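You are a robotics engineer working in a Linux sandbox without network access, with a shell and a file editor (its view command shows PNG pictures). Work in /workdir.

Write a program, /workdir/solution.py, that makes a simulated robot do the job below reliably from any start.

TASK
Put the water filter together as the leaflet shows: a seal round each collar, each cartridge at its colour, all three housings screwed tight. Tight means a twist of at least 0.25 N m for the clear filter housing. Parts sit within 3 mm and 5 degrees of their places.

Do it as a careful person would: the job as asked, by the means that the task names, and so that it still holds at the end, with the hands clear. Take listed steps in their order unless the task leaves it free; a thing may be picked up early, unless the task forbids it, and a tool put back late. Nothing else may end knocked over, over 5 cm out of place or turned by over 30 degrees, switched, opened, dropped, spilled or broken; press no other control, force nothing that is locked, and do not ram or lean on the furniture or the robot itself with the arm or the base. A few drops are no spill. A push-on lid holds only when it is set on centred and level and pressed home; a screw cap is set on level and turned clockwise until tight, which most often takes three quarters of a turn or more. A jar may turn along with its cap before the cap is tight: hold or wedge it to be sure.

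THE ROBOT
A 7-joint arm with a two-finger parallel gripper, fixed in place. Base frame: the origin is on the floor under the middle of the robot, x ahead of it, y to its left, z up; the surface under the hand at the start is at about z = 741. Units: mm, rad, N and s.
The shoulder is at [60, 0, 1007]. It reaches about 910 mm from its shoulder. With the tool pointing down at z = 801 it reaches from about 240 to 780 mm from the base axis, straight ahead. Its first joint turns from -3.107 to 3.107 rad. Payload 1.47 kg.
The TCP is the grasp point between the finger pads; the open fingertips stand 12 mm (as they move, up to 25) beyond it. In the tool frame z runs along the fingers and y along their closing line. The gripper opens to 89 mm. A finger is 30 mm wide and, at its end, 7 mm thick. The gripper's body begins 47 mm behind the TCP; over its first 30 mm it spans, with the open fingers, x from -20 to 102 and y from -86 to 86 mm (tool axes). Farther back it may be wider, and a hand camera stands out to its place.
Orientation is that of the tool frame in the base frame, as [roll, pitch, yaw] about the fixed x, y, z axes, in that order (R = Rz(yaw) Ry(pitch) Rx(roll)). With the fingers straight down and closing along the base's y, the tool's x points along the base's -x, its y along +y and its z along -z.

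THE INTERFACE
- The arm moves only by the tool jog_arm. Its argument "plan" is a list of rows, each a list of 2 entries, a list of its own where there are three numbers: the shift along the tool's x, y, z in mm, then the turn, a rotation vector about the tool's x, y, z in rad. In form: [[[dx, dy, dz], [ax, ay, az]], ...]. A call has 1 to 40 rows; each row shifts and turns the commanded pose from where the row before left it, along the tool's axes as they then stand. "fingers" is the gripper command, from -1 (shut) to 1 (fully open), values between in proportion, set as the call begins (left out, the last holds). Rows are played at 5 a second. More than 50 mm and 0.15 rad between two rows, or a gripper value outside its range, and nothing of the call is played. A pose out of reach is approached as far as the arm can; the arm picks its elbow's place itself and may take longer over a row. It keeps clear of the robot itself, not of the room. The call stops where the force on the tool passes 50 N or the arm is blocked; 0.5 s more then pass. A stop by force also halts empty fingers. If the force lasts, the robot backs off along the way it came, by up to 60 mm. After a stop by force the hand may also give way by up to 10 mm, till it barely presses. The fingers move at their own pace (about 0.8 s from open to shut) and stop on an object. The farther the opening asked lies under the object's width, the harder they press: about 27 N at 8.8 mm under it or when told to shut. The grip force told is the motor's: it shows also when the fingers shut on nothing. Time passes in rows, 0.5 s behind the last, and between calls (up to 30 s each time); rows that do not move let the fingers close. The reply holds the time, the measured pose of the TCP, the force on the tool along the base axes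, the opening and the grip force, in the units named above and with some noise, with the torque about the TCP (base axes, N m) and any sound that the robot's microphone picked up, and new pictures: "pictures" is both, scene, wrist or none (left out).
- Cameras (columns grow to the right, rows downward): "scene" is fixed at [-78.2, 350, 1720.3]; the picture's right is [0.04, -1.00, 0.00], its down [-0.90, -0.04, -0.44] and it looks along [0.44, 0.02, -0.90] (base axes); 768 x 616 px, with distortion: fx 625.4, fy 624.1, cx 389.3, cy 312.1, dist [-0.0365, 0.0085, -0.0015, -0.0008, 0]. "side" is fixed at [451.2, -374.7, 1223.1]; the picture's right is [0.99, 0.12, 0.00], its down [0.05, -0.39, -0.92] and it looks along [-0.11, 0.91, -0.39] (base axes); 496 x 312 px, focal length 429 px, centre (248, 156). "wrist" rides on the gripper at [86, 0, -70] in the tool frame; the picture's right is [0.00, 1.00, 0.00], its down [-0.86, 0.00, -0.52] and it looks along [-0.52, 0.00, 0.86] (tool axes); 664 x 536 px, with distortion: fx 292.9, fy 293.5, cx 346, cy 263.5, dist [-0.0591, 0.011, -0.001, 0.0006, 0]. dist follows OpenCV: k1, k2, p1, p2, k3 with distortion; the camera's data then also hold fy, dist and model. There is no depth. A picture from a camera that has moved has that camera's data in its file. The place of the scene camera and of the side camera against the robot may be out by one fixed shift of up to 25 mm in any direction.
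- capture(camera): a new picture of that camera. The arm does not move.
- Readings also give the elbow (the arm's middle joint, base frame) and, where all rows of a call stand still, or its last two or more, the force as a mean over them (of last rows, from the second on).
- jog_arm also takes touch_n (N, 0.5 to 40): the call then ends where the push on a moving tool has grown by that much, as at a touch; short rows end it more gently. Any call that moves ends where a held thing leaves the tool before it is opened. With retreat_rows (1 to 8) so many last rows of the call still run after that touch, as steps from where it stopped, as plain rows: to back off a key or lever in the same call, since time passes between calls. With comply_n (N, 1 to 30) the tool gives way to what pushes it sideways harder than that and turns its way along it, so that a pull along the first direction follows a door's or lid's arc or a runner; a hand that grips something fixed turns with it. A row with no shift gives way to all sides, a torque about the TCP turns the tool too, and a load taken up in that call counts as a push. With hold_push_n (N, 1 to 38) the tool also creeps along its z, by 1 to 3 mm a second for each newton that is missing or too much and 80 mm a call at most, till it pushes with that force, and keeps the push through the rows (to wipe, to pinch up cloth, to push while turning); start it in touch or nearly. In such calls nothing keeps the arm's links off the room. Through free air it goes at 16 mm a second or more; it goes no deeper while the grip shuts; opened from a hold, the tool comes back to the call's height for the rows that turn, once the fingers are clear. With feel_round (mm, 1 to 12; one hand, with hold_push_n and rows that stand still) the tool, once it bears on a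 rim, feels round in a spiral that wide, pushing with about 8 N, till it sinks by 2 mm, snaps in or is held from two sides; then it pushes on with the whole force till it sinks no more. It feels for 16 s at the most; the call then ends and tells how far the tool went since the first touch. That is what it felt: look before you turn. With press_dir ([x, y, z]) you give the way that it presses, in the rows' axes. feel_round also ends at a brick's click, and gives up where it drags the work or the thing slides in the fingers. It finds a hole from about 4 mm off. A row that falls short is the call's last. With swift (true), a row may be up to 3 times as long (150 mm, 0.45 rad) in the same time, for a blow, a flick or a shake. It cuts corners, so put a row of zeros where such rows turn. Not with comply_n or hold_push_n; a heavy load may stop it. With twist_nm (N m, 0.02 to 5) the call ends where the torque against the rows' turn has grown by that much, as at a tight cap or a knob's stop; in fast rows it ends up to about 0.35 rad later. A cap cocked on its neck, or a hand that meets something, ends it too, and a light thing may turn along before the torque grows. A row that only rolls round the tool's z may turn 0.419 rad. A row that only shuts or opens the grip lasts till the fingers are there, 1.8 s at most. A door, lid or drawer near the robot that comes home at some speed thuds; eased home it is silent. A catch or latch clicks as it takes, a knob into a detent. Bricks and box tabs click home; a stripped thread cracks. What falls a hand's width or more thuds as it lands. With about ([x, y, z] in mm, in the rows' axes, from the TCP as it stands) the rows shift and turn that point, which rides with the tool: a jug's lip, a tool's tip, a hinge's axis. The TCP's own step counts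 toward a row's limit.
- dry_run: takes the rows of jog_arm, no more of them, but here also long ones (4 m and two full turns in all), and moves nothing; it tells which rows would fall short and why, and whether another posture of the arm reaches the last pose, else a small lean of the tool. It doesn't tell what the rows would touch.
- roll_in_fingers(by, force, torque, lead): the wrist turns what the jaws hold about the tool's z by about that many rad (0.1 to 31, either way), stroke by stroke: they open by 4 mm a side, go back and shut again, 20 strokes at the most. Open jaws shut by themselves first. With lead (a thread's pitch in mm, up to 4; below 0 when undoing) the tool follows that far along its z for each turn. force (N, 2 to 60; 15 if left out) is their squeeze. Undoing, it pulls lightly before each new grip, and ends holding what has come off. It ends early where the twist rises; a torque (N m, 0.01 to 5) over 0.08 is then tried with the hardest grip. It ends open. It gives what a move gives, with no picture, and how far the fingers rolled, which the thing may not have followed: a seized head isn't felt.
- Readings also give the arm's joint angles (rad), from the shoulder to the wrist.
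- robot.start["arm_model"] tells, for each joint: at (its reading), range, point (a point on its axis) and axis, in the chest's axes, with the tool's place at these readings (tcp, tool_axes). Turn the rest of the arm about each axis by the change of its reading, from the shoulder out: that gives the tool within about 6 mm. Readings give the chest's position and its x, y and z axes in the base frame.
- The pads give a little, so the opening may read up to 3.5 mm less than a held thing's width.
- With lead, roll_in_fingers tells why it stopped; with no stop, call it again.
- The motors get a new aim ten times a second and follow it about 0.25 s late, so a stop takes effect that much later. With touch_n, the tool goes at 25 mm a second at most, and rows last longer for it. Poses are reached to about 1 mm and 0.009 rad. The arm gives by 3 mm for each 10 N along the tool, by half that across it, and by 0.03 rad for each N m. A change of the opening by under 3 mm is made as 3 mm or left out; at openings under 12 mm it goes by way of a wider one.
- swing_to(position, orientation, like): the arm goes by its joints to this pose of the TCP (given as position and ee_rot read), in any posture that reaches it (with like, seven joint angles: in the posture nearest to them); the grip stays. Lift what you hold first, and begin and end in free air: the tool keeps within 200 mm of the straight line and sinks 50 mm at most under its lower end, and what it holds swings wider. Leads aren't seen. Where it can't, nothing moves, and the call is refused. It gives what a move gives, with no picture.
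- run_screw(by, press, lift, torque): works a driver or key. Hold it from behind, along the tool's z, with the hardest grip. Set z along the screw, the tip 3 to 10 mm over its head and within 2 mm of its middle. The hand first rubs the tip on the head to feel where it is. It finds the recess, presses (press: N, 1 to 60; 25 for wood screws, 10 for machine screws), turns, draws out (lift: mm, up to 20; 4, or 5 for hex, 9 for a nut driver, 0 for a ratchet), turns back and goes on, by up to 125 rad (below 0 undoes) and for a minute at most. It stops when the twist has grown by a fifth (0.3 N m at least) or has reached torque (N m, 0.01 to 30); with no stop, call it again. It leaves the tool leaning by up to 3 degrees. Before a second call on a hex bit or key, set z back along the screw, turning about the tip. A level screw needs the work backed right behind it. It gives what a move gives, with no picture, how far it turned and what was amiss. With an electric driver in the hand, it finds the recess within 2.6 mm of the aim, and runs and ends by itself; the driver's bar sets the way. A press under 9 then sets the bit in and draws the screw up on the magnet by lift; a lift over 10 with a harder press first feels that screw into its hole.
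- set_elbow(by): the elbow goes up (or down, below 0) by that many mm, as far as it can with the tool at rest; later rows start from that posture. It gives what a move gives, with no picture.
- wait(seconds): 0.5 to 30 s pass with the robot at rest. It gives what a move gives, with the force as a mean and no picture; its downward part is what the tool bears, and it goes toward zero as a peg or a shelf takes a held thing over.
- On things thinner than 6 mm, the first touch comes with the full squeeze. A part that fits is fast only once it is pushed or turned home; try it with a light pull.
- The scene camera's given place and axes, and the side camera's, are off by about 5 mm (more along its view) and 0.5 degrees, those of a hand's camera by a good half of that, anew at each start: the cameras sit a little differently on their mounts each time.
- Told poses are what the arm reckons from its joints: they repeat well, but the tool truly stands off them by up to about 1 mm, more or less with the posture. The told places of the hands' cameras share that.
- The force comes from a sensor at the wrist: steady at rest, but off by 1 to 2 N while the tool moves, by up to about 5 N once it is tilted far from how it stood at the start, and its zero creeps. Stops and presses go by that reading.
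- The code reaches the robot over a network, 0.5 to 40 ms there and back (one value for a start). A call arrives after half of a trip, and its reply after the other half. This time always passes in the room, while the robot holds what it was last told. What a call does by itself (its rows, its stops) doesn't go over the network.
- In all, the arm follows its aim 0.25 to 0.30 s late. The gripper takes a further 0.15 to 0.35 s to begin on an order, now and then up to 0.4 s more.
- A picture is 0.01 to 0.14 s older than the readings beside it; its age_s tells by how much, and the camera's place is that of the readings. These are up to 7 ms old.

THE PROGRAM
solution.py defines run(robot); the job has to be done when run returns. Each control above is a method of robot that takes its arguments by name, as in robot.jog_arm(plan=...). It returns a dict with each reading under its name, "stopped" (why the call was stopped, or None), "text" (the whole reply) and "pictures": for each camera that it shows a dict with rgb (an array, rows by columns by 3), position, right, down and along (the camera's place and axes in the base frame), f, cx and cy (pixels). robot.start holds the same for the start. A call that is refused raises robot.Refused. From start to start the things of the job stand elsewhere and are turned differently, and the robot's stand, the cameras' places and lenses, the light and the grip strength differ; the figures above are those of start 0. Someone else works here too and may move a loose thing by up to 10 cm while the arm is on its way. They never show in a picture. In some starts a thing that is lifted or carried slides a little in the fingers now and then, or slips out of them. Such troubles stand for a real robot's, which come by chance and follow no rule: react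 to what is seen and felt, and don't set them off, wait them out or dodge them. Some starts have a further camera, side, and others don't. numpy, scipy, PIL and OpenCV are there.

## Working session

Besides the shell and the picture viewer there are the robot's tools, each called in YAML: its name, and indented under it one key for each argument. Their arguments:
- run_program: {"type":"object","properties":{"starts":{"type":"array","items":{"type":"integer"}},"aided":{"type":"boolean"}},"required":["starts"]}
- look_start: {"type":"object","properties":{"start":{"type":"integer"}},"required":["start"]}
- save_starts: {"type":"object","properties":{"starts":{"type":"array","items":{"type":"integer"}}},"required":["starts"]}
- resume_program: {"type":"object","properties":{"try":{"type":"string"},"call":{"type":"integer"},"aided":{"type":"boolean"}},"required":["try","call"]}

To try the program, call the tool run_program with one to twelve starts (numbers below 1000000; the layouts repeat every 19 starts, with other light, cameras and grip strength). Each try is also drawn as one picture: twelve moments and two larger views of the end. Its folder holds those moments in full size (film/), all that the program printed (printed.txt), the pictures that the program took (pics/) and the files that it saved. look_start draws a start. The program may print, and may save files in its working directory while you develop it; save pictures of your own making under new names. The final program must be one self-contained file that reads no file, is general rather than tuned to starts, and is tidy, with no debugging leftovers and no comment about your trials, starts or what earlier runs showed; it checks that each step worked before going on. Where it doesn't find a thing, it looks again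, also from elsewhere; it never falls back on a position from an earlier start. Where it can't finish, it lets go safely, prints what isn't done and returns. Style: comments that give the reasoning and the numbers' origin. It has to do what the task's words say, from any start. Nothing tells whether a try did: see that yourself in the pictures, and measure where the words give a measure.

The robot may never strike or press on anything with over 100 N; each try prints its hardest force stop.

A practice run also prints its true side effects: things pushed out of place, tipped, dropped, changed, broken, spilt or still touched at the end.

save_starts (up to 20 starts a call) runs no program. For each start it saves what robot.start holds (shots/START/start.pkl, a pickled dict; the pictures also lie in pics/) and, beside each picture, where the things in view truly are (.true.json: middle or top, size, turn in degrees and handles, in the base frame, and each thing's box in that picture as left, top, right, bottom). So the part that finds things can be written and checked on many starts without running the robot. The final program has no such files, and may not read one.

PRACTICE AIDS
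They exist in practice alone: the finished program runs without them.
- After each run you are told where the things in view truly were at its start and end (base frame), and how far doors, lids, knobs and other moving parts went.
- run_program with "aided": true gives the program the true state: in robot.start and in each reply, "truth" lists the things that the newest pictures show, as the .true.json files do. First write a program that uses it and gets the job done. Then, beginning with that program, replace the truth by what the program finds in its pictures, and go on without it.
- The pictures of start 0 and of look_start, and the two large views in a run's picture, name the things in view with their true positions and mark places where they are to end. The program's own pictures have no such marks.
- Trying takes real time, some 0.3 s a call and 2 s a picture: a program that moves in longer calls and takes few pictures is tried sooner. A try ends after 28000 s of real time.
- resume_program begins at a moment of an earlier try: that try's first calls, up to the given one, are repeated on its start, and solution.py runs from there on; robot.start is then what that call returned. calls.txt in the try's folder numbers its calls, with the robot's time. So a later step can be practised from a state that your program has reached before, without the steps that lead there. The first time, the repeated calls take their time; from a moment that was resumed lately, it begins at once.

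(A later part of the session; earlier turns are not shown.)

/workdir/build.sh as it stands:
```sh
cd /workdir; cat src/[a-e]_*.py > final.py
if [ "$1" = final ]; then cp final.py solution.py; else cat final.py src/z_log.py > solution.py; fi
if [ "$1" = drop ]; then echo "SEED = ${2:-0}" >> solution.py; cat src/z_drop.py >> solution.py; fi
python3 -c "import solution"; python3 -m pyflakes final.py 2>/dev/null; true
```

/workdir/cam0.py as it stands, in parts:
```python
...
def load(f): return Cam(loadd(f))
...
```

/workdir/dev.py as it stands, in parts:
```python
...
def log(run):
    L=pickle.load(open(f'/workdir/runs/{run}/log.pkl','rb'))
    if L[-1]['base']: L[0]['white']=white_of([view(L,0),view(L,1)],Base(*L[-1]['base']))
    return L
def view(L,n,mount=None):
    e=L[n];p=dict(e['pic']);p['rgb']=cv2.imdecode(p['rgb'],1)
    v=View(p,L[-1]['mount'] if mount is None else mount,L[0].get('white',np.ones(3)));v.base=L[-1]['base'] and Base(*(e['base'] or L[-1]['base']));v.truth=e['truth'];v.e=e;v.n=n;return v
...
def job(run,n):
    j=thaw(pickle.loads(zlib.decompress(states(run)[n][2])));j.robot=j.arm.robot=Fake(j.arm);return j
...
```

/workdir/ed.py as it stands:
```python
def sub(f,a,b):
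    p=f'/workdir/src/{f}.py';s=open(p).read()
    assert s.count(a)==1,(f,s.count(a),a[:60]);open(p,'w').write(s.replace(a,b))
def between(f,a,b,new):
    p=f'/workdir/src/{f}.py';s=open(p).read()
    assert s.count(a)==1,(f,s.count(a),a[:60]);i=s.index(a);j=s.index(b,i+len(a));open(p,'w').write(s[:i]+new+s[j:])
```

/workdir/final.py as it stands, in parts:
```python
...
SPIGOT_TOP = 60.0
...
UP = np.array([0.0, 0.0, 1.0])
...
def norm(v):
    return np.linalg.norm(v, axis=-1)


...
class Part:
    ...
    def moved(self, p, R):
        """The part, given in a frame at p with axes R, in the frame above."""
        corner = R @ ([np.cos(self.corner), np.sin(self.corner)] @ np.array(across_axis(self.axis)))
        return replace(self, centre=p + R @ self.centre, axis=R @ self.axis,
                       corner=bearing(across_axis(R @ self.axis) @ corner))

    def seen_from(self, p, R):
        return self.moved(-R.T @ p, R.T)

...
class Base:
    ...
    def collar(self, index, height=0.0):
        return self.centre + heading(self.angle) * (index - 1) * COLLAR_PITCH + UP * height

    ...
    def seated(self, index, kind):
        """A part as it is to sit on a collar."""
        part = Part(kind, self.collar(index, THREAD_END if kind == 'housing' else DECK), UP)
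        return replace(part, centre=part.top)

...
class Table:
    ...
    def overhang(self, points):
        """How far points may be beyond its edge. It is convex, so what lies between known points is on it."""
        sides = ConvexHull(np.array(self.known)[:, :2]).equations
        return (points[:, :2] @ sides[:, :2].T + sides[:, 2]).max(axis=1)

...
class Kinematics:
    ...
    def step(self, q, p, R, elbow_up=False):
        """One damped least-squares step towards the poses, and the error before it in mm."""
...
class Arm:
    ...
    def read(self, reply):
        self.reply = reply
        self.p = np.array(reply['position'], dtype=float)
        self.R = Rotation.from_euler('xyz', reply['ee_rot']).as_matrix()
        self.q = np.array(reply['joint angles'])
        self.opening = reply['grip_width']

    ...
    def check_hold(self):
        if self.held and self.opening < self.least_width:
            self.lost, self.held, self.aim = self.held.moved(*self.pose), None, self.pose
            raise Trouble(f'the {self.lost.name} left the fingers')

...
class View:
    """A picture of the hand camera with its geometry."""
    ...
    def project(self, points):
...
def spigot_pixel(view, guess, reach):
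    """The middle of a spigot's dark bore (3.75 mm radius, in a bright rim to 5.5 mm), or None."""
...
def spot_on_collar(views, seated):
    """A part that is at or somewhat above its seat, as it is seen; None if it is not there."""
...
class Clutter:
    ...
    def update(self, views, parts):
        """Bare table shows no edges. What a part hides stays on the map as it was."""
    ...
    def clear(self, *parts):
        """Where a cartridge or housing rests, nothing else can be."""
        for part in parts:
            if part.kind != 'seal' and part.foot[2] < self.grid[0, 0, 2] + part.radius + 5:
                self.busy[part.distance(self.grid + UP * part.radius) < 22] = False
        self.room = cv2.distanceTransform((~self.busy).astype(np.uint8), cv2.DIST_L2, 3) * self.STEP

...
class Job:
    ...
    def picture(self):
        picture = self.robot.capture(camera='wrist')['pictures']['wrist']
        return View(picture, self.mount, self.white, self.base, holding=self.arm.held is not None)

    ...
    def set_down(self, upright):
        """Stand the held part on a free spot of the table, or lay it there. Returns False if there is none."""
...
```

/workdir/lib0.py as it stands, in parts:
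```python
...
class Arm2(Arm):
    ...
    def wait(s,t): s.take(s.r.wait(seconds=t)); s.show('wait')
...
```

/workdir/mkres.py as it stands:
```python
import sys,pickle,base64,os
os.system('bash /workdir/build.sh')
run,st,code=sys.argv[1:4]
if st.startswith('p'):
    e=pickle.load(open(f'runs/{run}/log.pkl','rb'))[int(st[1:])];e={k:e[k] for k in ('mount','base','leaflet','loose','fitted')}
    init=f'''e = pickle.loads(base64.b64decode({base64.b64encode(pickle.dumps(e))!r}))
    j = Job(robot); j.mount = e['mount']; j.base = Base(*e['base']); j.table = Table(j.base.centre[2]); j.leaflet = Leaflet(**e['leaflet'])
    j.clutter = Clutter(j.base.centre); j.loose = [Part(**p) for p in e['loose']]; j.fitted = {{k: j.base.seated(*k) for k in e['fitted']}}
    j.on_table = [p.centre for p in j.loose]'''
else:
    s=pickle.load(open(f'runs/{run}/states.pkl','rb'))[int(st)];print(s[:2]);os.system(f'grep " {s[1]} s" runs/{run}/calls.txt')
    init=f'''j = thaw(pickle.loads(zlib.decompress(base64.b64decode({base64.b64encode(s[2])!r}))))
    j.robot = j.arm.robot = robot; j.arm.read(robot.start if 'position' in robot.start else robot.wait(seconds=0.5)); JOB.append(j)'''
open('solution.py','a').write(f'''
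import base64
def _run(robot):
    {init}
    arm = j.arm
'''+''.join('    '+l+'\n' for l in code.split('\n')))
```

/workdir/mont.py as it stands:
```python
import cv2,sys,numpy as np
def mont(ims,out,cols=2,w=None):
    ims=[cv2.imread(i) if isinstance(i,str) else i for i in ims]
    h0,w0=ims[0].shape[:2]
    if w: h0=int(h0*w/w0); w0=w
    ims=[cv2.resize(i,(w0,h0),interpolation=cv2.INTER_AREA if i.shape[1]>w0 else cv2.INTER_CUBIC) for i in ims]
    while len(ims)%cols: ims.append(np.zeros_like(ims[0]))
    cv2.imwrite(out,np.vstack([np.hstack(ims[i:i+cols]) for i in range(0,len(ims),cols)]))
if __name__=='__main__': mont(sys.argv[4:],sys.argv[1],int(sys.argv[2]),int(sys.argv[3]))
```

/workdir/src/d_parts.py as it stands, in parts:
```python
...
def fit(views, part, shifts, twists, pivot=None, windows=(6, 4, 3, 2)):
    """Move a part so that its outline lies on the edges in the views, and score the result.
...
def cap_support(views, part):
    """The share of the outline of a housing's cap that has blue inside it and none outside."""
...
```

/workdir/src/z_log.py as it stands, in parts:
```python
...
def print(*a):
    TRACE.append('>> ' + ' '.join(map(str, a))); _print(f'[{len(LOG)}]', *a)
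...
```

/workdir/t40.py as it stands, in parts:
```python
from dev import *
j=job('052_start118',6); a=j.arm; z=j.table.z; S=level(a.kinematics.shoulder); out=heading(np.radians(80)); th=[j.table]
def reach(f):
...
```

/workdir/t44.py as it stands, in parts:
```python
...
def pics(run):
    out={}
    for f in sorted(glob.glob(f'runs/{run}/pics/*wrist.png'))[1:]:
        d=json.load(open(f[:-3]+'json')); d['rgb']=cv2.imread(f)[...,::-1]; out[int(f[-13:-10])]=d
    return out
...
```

```bash
cd /workdir && python3 - <<'E'
import json,glob,numpy as np
for d in sorted(glob.glob('runs/058_*')):
    a=[json.load(open(f))['age_s'] for f in sorted(glob.glob(d+'/pics/*wrist.json'))[1:]]; print(d[-3:],min(a),max(a),end='; ')
E
python3 mkres.py 059_start145 0 "def res(v): return [None if (u := spigot_pixel(v, j.base.collar(i, SPIGOT_TOP), 8)) is None else u - v.project(j.base.collar(i, SPIGOT_TOP)) for i in (1,)]
for aside in (0.22, -0.22, 0.22, -0.22, 0.22):
    v = j.view_of(j.base.collar(1, 40), 260, aside, floor=170); p0 = v.told_p; out = [res(v)]
    for _ in range(2):
        arm.read(robot.wait(seconds=0.5)); v = j.picture(); out += [res(v), v.told_p - p0]
    print(*out)"
```

```text
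138 0.017 0.049; 139 0.083 0.114; 140 0.068 0.101; 141 0.014 0.046; 142 0.013 0.045; 143 0.019 0.052; 144 0.021 0.054; 145 0.101 0.133; 146 0.023 0.056; 147 0.023 0.056; 43 71.3 s jog_arm
44 71.3 s capture
((0, 'seal'), 71.3)
```

resume_program:
  try: "059_start145"
  call: 44

```text
start 145: the program ran to its end; ended at 93 s after 30 calls; force stops 0; side effects: none; picture: runs/060_start145/film.png
truly, at the start (base frame, mm): water filter base middle [472.0, 483.0, 800.0], turned -54.0 degrees; red seal ring middle [378.0, 352.0, 751.0], turned -51.0 degrees; white filter cartridge middle [671.0, 332.0, 792.0], turned -87.0 degrees; red seal ring middle [431.0, 286.0, 751.0], turned -51.0 degrees; black filter cartridge middle [657.0, 241.0, 792.0], turned 79.0 degrees; red seal ring middle [485.0, 220.0, 751.0], turned -51.0 degrees; orange filter cartridge middle [772.0, 403.0, 792.0], turned 10.0 degrees; clear filter housing middle [157.0, 569.0, 766.0], turned 130.0 degrees; clear filter housing middle [236.0, 649.0, 766.0], turned 135.0 degrees; clear filter housing middle [287.0, 753.0, 766.0], turned 152.0 degrees; seal rest middle [431.0, 286.0, 743.0], turned -51.0 degrees
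truly, at the end (base frame, mm): water filter base middle [472.0, 483.0, 800.0], turned -54.0 degrees; red seal ring middle [378.0, 352.0, 751.0], turned -51.0 degrees; white filter cartridge middle [671.0, 332.0, 792.0], turned -87.0 degrees; red seal ring middle [431.0, 286.0, 751.0], turned -51.0 degrees; black filter cartridge middle [657.0, 241.0, 792.0], turned 79.0 degrees; red seal ring middle [485.0, 220.0, 751.0], turned -51.0 degrees; orange filter cartridge middle [772.0, 403.0, 792.0], turned 10.0 degrees; clear filter housing middle [157.0, 569.0, 766.0], turned 130.0 degrees; clear filter housing middle [236.0, 649.0, 766.0], turned 135.0 degrees; clear filter housing middle [287.0, 753.0, 766.0], turned 152.0 degrees; water filter leaflet middle [602.0, 660.0, 869.0], turned -38.0 degrees; seal rest middle [431.0, 286.0, 743.0], turned -51.0 degrees
[3] [array([0.9, 0.5])] [array([0.6, 0. ])] [-0.1  0.3  0.8] [array([0.6, 0. ])] [-0.1  0.3  0.9]
[6] [array([1.3, 0.3])] [array([1.1, 0.2])] [ 0.1 -0.2 -0.1] [array([1.1, 0.3])] [ 0.1 -0.3 -0.1]
[9] [array([1.1, 0.3])] [array([0.4, 0.4])] [-0.7  0.4 -0.3] [array([0.3, 0.4])] [-0.8  0.4 -0.3]
[12] [array([1. , 0.3])] [array([1. , 0.3])] [-0.6  0.8  0.1] [array([1. , 0.4])] [-0.5  0.7  0.1]
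[15] [array([0.2, 0.2])] [array([0.3, 0.2])] [-0.3  0.1  0. ] [array([0.3, 0.2])] [-0.3  0.1  0. ]
[15] twists []
```

```bash
cd /workdir && cat > t46.py <<'E'
from t44 import *
P=pics('058_start145'); K=list(P); L=log('059_start145'); T=Base(*L[-1]['base']); m=L[-1]['mount']
def res(v,b): 
    r=[u-v.project(b.collar(i,SPIGOT_TOP)) for i in range(3) if (u:=spigot_pixel(v,b.collar(i,SPIGOT_TOP),7)) is not None]
    return np.mean(r,axis=0).round(1) if r else None
print('058',*[f'{k}{res(View(P[k],m,np.ones(3)),T)}' for k in K[:9]+[86,89,119,121,124,126,146,148]])
print('059',*[res(view(L,n),T) for n in range(9)])
print(*[(np.array(P[k]['position'])-L[n]['pic']['position']).round(1) for n,k in enumerate(K[:9])])
for d in sorted(glob.glob('runs/05[24]_*')+glob.glob('runs/04[34]_*')):
    L=log(d[5:]); b=Base(*L[12]['base']); print(d[-3:],'%.2f'%np.mean([e['pic']['age_s'] for e in L]),'%.1f'%max(norm(r) for n in range(9) if (r:=res(view(L,n),b)) is not None),end='; ')
E
python3 t46.py; sed -n 1,26p runs/058_start145/calls.txt | tr '\n' ';'; grep -v PIC runs/059_start145/trace.txt | head -16 | cut -c1-175 | sed -E 's/ F\[.*w/ w/'
```

```text
058 4[-0.2  0.2] 6[-0.9 -0.8] 9[-0.  -1.3] 11[1.9 0.2] 14[0.1 1.1] 16[4.6 1.6] 19[1.7 1.2] 21[0.3 0.3] 24[-0.3  1.4] 86[ 0.1 -0.7] 89[0.7 0.2] 119[-0.4  0.4] 121[-3.5 -0.7] 124[0.7 0.3] 126[-2.5 -0.4] 146[-1.   0.7] 148[0.5 0.1]
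059 [-0.2  0.2] [ 0.6 -0.4] [-0.3 -0.1] [ 0.1 -0. ] [0.1 0.8] [-0.2 -0.2] [-0.3  0.1] [0. 0.] [ 0.2 -0.2]
[0. 0. 0.] [-0.2  0.3  0.5] [-1.5  1.6 -2.9] [-1.3 -0.4 -5.1] [-2.6  1.  -5.8] [-0.9  0.9 -3. ] [-2.6  1.3 -4.4] [-3.   1.7 -4.5] [-1.5  1.2 -3.2]
100 0.04 0.5; 101 0.03 0.6; 102 0.03 0.4; 103 0.04 0.5; 104 0.04 0.5; 105 0.03 1.2; 106 0.03 0.7; 107 0.03 0.4; 108 0.03 0.4; 109 0.04 0.7; 110 0.04 0.6; 111 0.03 0.4; 112 0.04 0.5; 113 0.03 0.4; 114 0.03 0.6; 115 0.03 0.4; 116 0.04 0.4; 117 0.03 0.3; 118 0.11 1.1; 119 0.03 0.6; 120 0.09 1.1; 121 0.03 1.1; 122 0.09 1.1; 123 0.03 0.9; 124 0.03 0.6; 125 0.03 0.6; 126 0.03 0.3; 127 0.04 0.7; 130 0.13 1.3; 132 0.03 0.6; 134 0.03 0.4; 1 5.4 s jog_arm;2 7.1 s jog_arm;3 7.1 s capture;4 8.9 s jog_arm;5 8.9 s capture;6 10.4 s jog_arm;7 10.4 s capture;8 12.4 s jog_arm;9 12.4 s capture;10 16.4 s jog_arm;11 16.4 s capture;12 19.2 s jog_arm;13 19.2 s capture;14 22.2 s jog_arm;15 22.2 s capture;16 25.3 s jog_arm;17 25.3 s capture;18 27.9 s jog_arm;19 27.9 s capture;20 36.2 s jog_arm;21 37.8 s jog_arm;22 38.7 s jog_arm;23 41.4 s jog_arm;24 43.5 s jog_arm;25 45.0 s jog_arm;26 46.4 s jog_arm;5.4 play<travel<go_best<rise<find_base n24 {} p[ 432.8  145.7 1116.2] e[0.2 0.3 0.2] w88.9 q[ 0.7 -0.3 -0.3  1.9 -0.1  1.5  0.1]  
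7.1 play<travel<go_best<view_of<stereo n5 {} p[ 475.9  345.9 1102.2] e[-1.3 -0.2 -0.3] w88.9 q[ 0.8  0.  -0.2  1.7  0.3  1.2 -0.3]  
8.9 play<travel<go_best<view_of<stereo n6 {} p[ 356.1  452.9 1102.6] e[-0.5 -0.8  0.1] w88.9 q[ 1.   0.   0.1  1.7 -0.3  1.2  0.3]  
10.6 play<travel<go_best<view_of<stereo n4 {} p[ 408.9  554.7 1105.2] e[-0.4 -0.1  0. ] w88.9 q[ 1.1  0.3 -0.   1.4 -0.3  1.1  0.3]  
13.2 play<travel<go_best<view_of<stereo n6 {} p[ 521.8  466.  1105.9] e[-0.4  1.   0.7] w88.9 q[ 0.7  0.3  0.   1.4  0.3  1.1 -0.3]  
17.9 play<travel<go_best<view_of<find_base n15 {} p[ 483.8  429.2 1005.5] e[ 0.5 -0.3  0.3] w88.9 q[ 0.5  0.3  0.2  1.6  0.2  1.1 -1.8]  
20.8 play<travel<go_best<view_of<find_base n11 {} p[446.8 475.4 923.2] e[-0.1  0.   0.1] w88.9 q[ 0.9  0.5  0.   1.5 -0.2  1.1 -0.6]  
23.8 play<travel<go_best<view_of<find_base n12 {} p[436.4 484.  923.3] e[0.1 0.2 0.2] w88.9 q[ 1.   0.5 -0.1  1.5  0.2  1.1  0.6]  
27.0 play<travel<go_best<view_of<find_base n12 {} p[ 383.8  508.5 1005.2] e[ 0.4 -0.5  0. ] w88.9 q[ 1.4  0.3 -0.4  1.6 -0.2  1.1  1.8]  
29.4 play<travel<go_best<view_of<find_base n8 {} p[446.2 546.7 935.2] e[-0.1 -0.2 -0.9] w88.9 q[ 1.2  0.9 -0.4  0.9  0.2  1.5  2.5]  
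37.8 play<travel<go_best<straddle<find_base n38 {} p[458.  502.1 845.4] e[-0.3  0.3  0.8] w88.9 q[ 0.7  0.7  0.3  1.4 -0.2  1.1 -1.2]  
39.4 set_opening<straddle<find_base<prepare<run n2 {'fingers': 0.4831460674157304} p[457.9 502.1 845.3] e[-0.2  0.2  0.3] w65.9 q[ 0.7  0.7  0.3  1.4 
40.4 play<move<trim<straddle<find_base n2 {} p[458.7 501.4 821.8] e[ 0.2 -0.2 -0.6] w65.9 q[ 0.7  0.8  0.3  1.4 -0.2  1.  -1.2]  
41.2 play<move<trim<straddle<find_base n1 {} p[457.7 501.5 822.8] e[-0.5 -0.4 -0.2] w65.9 q[ 0.7  0.8  0.3  1.4 -0.2  1.  -1.2]  
41.9 play<move<trim<straddle<find_base n1 {} p[458.5 502.4 822.7] e[-0.1  0.3 -0.1] w65.9 q[ 0.7  0.8  0.3  1.4 -0.2  1.  -1.2]  
44.6 play<feel<straddle<find_base<prepare n11 {'touch_n': 4.0} p[458.8 501.8 801.2] e[ 0.2 -0.3  0.4] w65.9 q[ 0.7  0.8  0.3  1.4 -0.2  1.  -1.2]  
```

```bash
cd /workdir && sed -n '118,123p' runs/058_start145/calls.txt | tr '\n' ';'; python3 - <<'E'
import json
for k in (119,121): print(k,json.load(open(f'/workdir/runs/058_start145/pics/{k}_wrist.json'))['position'])
E
grep -c capture runs/058_start145/calls.txt; ls runs/058_start145/pics/*wrist.png | tail -n +2 | grep -n "/016_\|/121_"; grep capture runs/058_start145/calls.txt | sed -n '6p;29p'
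python3 mkres.py 059_start145 0 "def res(v): return [None if (u := spigot_pixel(v, j.base.collar(i, SPIGOT_TOP), 8)) is None else u - v.project(j.base.collar(i, SPIGOT_TOP)) for i in range(3)]
for _ in range(3):
    v = j.picture(); print(res(v), v.told_p); arm.read(robot.wait(seconds=0.5))"
```

```text
118 191.4 s jog_arm;119 192.8 s jog_arm;120 192.8 s capture;121 195.2 s jog_arm;122 195.3 s capture;123 197.1 s jog_arm;119 [383.7, 637.0, 1028.2]
121 [479.1, 579.8, 1031.0]
107
6:runs/058_start145/pics/016_wrist.png
29:runs/058_start145/pics/121_wrist.png
13 19.2 s capture
98 163.6 s capture
43 71.3 s jog_arm
44 71.3 s capture
((0, 'seal'), 71.3)
```

resume_program:
  try: "058_start145"
  call: 97

```text
start 145: the program ran to its end; ended at 167 s after 6 calls; force stops 0; side effects: none; picture: runs/061_start145/film.png
truly, at the start (base frame, mm): water filter base middle [472.0, 483.0, 800.0], turned -54.0 degrees; red seal ring middle [378.0, 352.0, 751.0], turned -51.0 degrees; white filter cartridge middle [671.0, 332.0, 792.0], turned -87.0 degrees; red seal ring middle [431.0, 286.0, 751.0], turned -51.0 degrees; black filter cartridge middle [657.0, 241.0, 792.0], turned 79.0 degrees; red seal ring middle [485.0, 220.0, 751.0], turned -51.0 degrees; orange filter cartridge middle [772.0, 403.0, 792.0], turned 10.0 degrees; clear filter housing middle [157.0, 569.0, 766.0], turned 130.0 degrees; clear filter housing middle [236.0, 649.0, 766.0], turned 135.0 degrees; clear filter housing middle [287.0, 753.0, 766.0], turned 152.0 degrees; seal rest middle [431.0, 286.0, 743.0], turned -51.0 degrees
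truly, at the end (base frame, mm): water filter base middle [472.0, 483.0, 800.0], turned -54.0 degrees; red seal ring middle [408.0, 570.0, 777.0], turned -51.0 degrees; white filter cartridge middle [671.0, 332.0, 792.0], turned -87.0 degrees; red seal ring middle [431.0, 286.0, 751.0], turned -51.0 degrees; black filter cartridge middle [657.0, 241.0, 792.0], turned 79.0 degrees; red seal ring middle [485.0, 220.0, 751.0], turned -51.0 degrees; orange filter cartridge middle [772.0, 403.0, 792.0], turned 10.0 degrees; clear filter housing middle [157.0, 569.0, 766.0], turned 130.0 degrees; clear filter housing middle [236.0, 649.0, 766.0], turned 135.0 degrees; clear filter housing middle [287.0, 753.0, 766.0], turned 152.0 degrees; water filter leaflet middle [602.0, 660.0, 869.0], turned -38.0 degrees; seal rest middle [431.0, 286.0, 743.0], turned -51.0 degrees
[1] [array([-3.5,  0.2]), array([-3.4, -0.3]), array([-3.6, -1.2])] [ 479.   579.6 1030.9]
[2] [array([1. , 0.3]), array([1.1, 0.3]), array([0.7, 0. ])] [ 480.6  578.2 1030.7]
[3] [array([1. , 0.4]), array([1.1, 0.4]), array([0.7, 0.1])] [ 480.6  578.2 1030.7]
[3] twists []
```

```bash
cd /workdir && python3 - <<'E'
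from ed import sub
sub('b_arm','''    def play(self, poses, **options):
''','''    def settle(self):
        """Let the tool come to rest: when a brisk move returns, it may still have 2 mm to go."""
        self.read(self.robot.wait(seconds=0.5))
        self.check_hold()

    def play(self, poses, **options):
''')
sub('e_job','''    def picture(self):
''','''    def picture(self):
        self.arm.settle()       # a picture is up to 0.14 s older than the pose that is told with it
''')
sub('z_log','''    rep = self.robot.capture(camera='wrist')
''','''    self.arm.settle(); rep = self.robot.capture(camera='wrist')
''')
E
sed -n '39,64p' src/d_parts.py; cat > t47.py <<'E'
from dev import *
for run,ns,c in [('059_start144',(87,107,127),2),('059_start144',(78,),1),('052_start118',(78,),2)]:
  L=log(run)
  for n in ns:
    vs=[view(L,n),view(L,n+1)]; s=vs[0].base.seated(c,'housing'); out=set()
    for rise,corner in product((0,8,20),np.radians([0,20,40])):
        p=fit(vs,replace(s,centre=s.centre+rise*UP,corner=corner),5*np.eye(3),0.3*UP); out.add((round(float(p.score),2),round(p.centre[2]-s.centre[2]),round(float(cap_support(vs,p)),2)))
    print(n,sorted(out)[::-1][:5])
E
python3 t47.py
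```

```text
def outline(view, part):
    """Points and directions along those lines of a part that the view should show."""
    half, eye = part.length / 2, view.p
    if part.kind == 'seal':
        points, directions = circle(part.centre, part.axis, SEAL_RADIUS, 48)
        hidden = np.any([behind_disc(points, eye, view.base.collar(index, COLLAR_TOP), UP, COLLAR_RADIUS + 1.5)
                         for index in range(3)], axis=0)
    elif part.kind == 'deck':
        sides = [(x, y, 0, 1, 0, 0) for x in np.linspace(*DECK_ENDS, 20)[1:-1] for y in (-DECK_HALF_WIDTH, DECK_HALF_WIDTH)]
        ends = [(x, y, 0, 0, 1, 0) for x in DECK_ENDS for y in np.linspace(-45, 45, 14)]
        points, directions = np.reshape(sides + ends, (-1, 2, 3)).transpose(1, 0, 2) @ rotation(UP, part.corner).T
        points, hidden = points + part.centre, np.False_
    elif part.kind == 'housing':
        shoulder = half - CAP_HEIGHT    # it is rounded off over 4 mm
        points, directions = map(np.vstack, zip(prism_edges(part, eye, part.radius, -half, shoulder - 4),
                                                prism_edges(part, eye, CAP_RADIUS, shoulder, half, sides=6)))
        hidden = behind_disc(points, eye, part.centre + (shoulder - 1) * part.axis, part.axis, part.radius - 2)
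    else:
        pieces = [prism_edges(part, eye, part.radius, -half, half, with_face=True)]
        pieces += [circle(end, part.axis, BORE_RADIUS, 14) for end in (part.top, part.foot)
                   if unit(eye - end) @ unit(end - part.centre) > 0.3]
        points, directions = map(np.vstack, zip(*pieces))
        hidden = np.False_
    visible = view.shows(points) & ~hidden
    return points[visible], directions[visible]

87 [(0.61, 17, 1.0), (0.61, 16, 1.0), (0.6, -3, 1.0), (0.59, 16, 1.0), (0.58, -3, 1.0)]
107 [(0.61, 18, 1.0), (0.59, 18, 1.0), (0.54, 18, 1.0), (0.53, -2, 1.0), (0.52, -2, 1.0)]
127 [(0.53, -2, 1.0), (0.51, 19, 1.0), (0.51, -2, 1.0), (0.5, -2, 1.0), (0.49, -2, 1.0)]
78 [(0.64, -3, 1.0), (0.61, -1, 1.0), (0.6, -1, 1.0), (0.6, -3, 1.0), (0.58, 15, 1.0)]
78 [(0.64, -4, 1.0), (0.63, -4, 1.0), (0.59, -3, 1.0), (0.56, -3, 1.0), (0.5, 6, 1.0)]
```

```bash
cd /workdir && python3 - <<'E'
from ed import sub
sub('d_parts','''    part = max(parts, key=lambda fitted: fitted.score)
    if part.kind == 'housing' and seen_at''','''    # A hexagon's upper and lower edges look alike, so a housing counts as standing high only if that fits clearly better.
    doubt = 0.01 * (seated.kind == 'housing')
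    part = max(parts, key=lambda fitted: fitted.score - doubt * abs(fitted.centre[2] - seated.centre[2]))
    if part.kind == 'housing' and seen_at''')
E
bash build.sh; python3 - <<'E'
from dev import *
L=log('059_start144')
for n in (87,107,127):
    vs=[view(L,n),view(L,n+1)]; s=vs[0].base.seated(2,'housing'); print(spot_on_collar(vs,s).centre-s.centre)
E
python3 - <<'E'
from t44 import *
P=pics('058_start143'); mont([np.ascontiguousarray(P[k]['rgb'][:330,:,::-1]) for k in (324,329,345)],'v/a.png',3,470)
E
```

```text
[-0.22 -0.76 -3.49]
[-0.24 -0.21 -2.36]
[-0.36 -0.48 -1.63]
```

View /workdir/v/a.png

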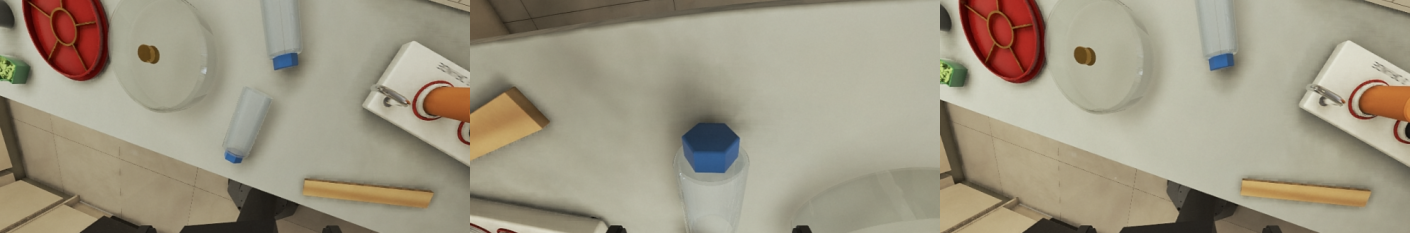

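```bash
cd /workdir && cp -r src src_bak11 && cat > t48.py <<'E'
from dev import *
import re
def standups(run):
    t=open(f'runs/{run}/trace.txt').read().split('\n'); L=pickle.load(open(f'runs/{run}/log.pkl','rb')); LL=log(run)
    for i,l in enumerate(t):
        if l.startswith('STATE'): st=int(l.split()[1])
        if l.startswith('PIC'): n=int(l.split()[1])
        if 'move<lift<grasp<pick_lying' in l:
            e=L[n]; j=job(run,st); a=j.arm
            q=np.array(re.search(r' q\[(.*?)\]',l).group(1).split(),float); p=np.array(re.search(r' p\[(.*?)\]',l).group(1).split(),float); R=e['pose'][1]
            for _ in range(8): q=a.kinematics.step(q[None],p,R)[0][0]
            j.loose=[Part(**d) for d in e['loose']]; j.clutter.update([view(LL,n-2),view(LL,n-1)],[*j.loose,*j.fitted.values()])
            h=min(j.loose,key=lambda x:norm(x.centre-p)); j.loose.remove(h); j.clutter.clear(h)
            a.p,a.R,a.q=p,R,q; a.aim=a.pose; a.robot.cmd=a.aim; a.opening=57; a.held=h.seen_from(p-25*UP,R); a.least_width=0
            yield j
class Done(Exception): pass
def stop(*a,**k): raise Done
for run in sys.argv[1:]:
    out=[];risk=0
    for j in standups(run):
        P=[];pl=j.arm.play
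        def play(poses,**o): P.extend(poses); return pl(poses,**o)
        j.arm.play=play; j.arm.feel=stop; t=time.process_time()
        try: j.set_down(True); out.append('none'); continue
        except Done: pass
        H=[j.arm.held.moved(*x) for x in P]; d=-j.table.overhang(np.array([h.centre for h in H])); z=np.array([h.centre[2]-j.table.z for h in H])
        risk+=np.sum(np.exp(-(d+40)/z))
        out.append(f'd{d[0]:.0f}>{d[-1]:.0f} z{z.max():.0f} n{len(P)} {time.process_time()-t:.0f}s|')
    print(run[-3:],*out,'%.0f'%risk)
E
cat > t48.sh <<'E'
echo 052_start118 052_start119 052_start120 052_start122 052_start123 052_start124 052_start125 052_start126 054_start130 054_start134 059_start145 | xargs -n1 -P2 env OMP_NUM_THREADS=1 OPENBLAS_NUM_THREADS=1 python3 t48.py | sort
E
bash t48.sh
```

```text
118 d1>33 z235 n56 6s| d7>2 z128 n21 3s| d-1>20 z110 n34 0s| 74
119 d1>11 z110 n29 2s| d48>75 z110 n24 1s| d0>14 z210 n49 15s| 62
120 d3>6 z110 n50 1s| d2>10 z110 n22 1s| none d26>63 z110 n36 2s| 63
122 d-2>31 z110 n43 0s| d1>33 z130 n45 1s| d-1>18 z279 n48 12s| 82
123 d-0>87 z110 n24 1s| d-34>83 z110 n30 0s| d0>51 z110 n43 2s| 47
124 d27>66 z127 n27 1s| d1>-6 z178 n25 5s| d2>63 z228 n42 10s| 61
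125 d1>25 z128 n20 0s| d11>25 z110 n19 1s| d1>25 z110 n33 2s| 43
126 d1>16 z128 n21 1s| d19>16 z129 n35 1s| d0>19 z110 n37 0s| 52
130 d-0>10 z110 n26 0s| d2>10 z228 n28 7s| d-0>25 z335 n59 11s| 80
134 d2>8 z110 n19 0s| none d11>31 z116 n21 0s| d-99>37 z236 n64 19s| 80
145 d-1>4 z128 n21 1s| d20>6 z127 n31 1s| none d4>23 z114 n30 0s| 51
```

```bash
cd /workdir && python3 - <<'E'
from ed import sub
sub('e_job','''        spots, cost = spots[outside < 15], np.exp(outside[outside < 15] / 10)
''','''        # A part that falls over there gets about its own length from the spot, so the edge is shunned.
        spots, cost = spots[outside < 15], 6 * np.exp(outside[outside < 15] / 50)
''')
E
bash t48.sh
```

```text
118 d1>36 z128 n22 1s| d7>-13 z132 n45 6s| d-1>20 z110 n34 1s| 67
119 d1>28 z110 n24 1s| d48>75 z110 n24 1s| d0>77 z160 n29 16s| 41
120 d2>-11 z110 n47 2s| d2>-6 z110 n23 4s| none d26>97 z110 n36 1s| 59
122 d-2>31 z110 n43 1s| d1>56 z130 n46 1s| d-1>40 z279 n50 14s| 80
123 d-0>87 z110 n24 1s| d-34>83 z110 n30 0s| d-0>120 z110 n40 1s| 41
124 d27>81 z127 n27 0s| d1>81 z183 n56 6s| d2>46 z128 n26 3s| 65
125 d1>44 z128 n20 0s| d11>35 z110 n23 1s| d1>64 z110 n29 1s| 39
126 d1>16 z128 n21 1s| d19>62 z110 n47 1s| d0>89 z110 n37 1s| 50
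130 d-0>10 z110 n26 1s| d2>43 z228 n34 8s| d-0>49 z215 n67 12s| 87
134 d2>8 z110 n19 1s| none d11>51 z116 n21 0s| d-99>90 z234 n73 20s| 81
145 d-1>22 z128 n22 1s| d20>58 z128 n34 1s| none d4>40 z114 n30 0s| 49
```

```bash
cd /workdir; diff -r src src_bak11; cat build.sh; ls
```

```text
diff -r src/e_job.py src_bak11/e_job.py
436,437c436
<         # A part that falls over there gets about its own length from the spot, so the edge is shunned.
<         spots, cost = spots[outside < 15], 6 * np.exp(outside[outside < 15] / 50)
---
>         spots, cost = spots[outside < 15], np.exp(outside[outside < 15] / 10)
cd /workdir; cat src/[a-e]_*.py > final.py
if [ "$1" = final ]; then cp final.py solution.py; else cat final.py src/z_log.py > solution.py; fi
if [ "$1" = drop ]; then echo "SEED = ${2:-0}" >> solution.py; cat src/z_drop.py >> solution.py; fi
python3 -c "import solution"; python3 -m pyflakes final.py 2>/dev/null; true
build.sh
cam0.py
chk.py
dev.py
e1.py
e2.py
e3.py
e4.py
e5.py
e6.py
ed.py
final.py
final_053.py
final_058.py
k1.py
lib0.py
m1.py
m2.py
m3.py
mkres.py
mont.py
pics
runs
shots
slips.py
solution.py
src
src_bak1
src_bak10
src_bak11
src_bak2
src_bak3
src_bak4
src_bak5
src_bak6
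src_bak7
src_bak8
src_bak9
src_ramps
start0
t1.py
t10.py
t11.py
t12.py
t13.py
t14.py
t15.py
t16.py
t17.py
t18.py
t19.py
t2.py
t20.py
t21.py
t22.py
t23.py
t24.py
t25.py
t26.py
t27.py
t28.py
t3.py
t30.py
t31.py
t32.py
t33.py
t34.py
t35.py
t36.py
t37.py
t4.py
t40.py
t41.py
t42.py
t43.py
t44.py
t45.py
t46.py
t47.py
t48.py
t48.sh
t5.py
t6.py
t7.py
t8.py
t9.py
tab.py
tr.sh
tr2.sh
v
```

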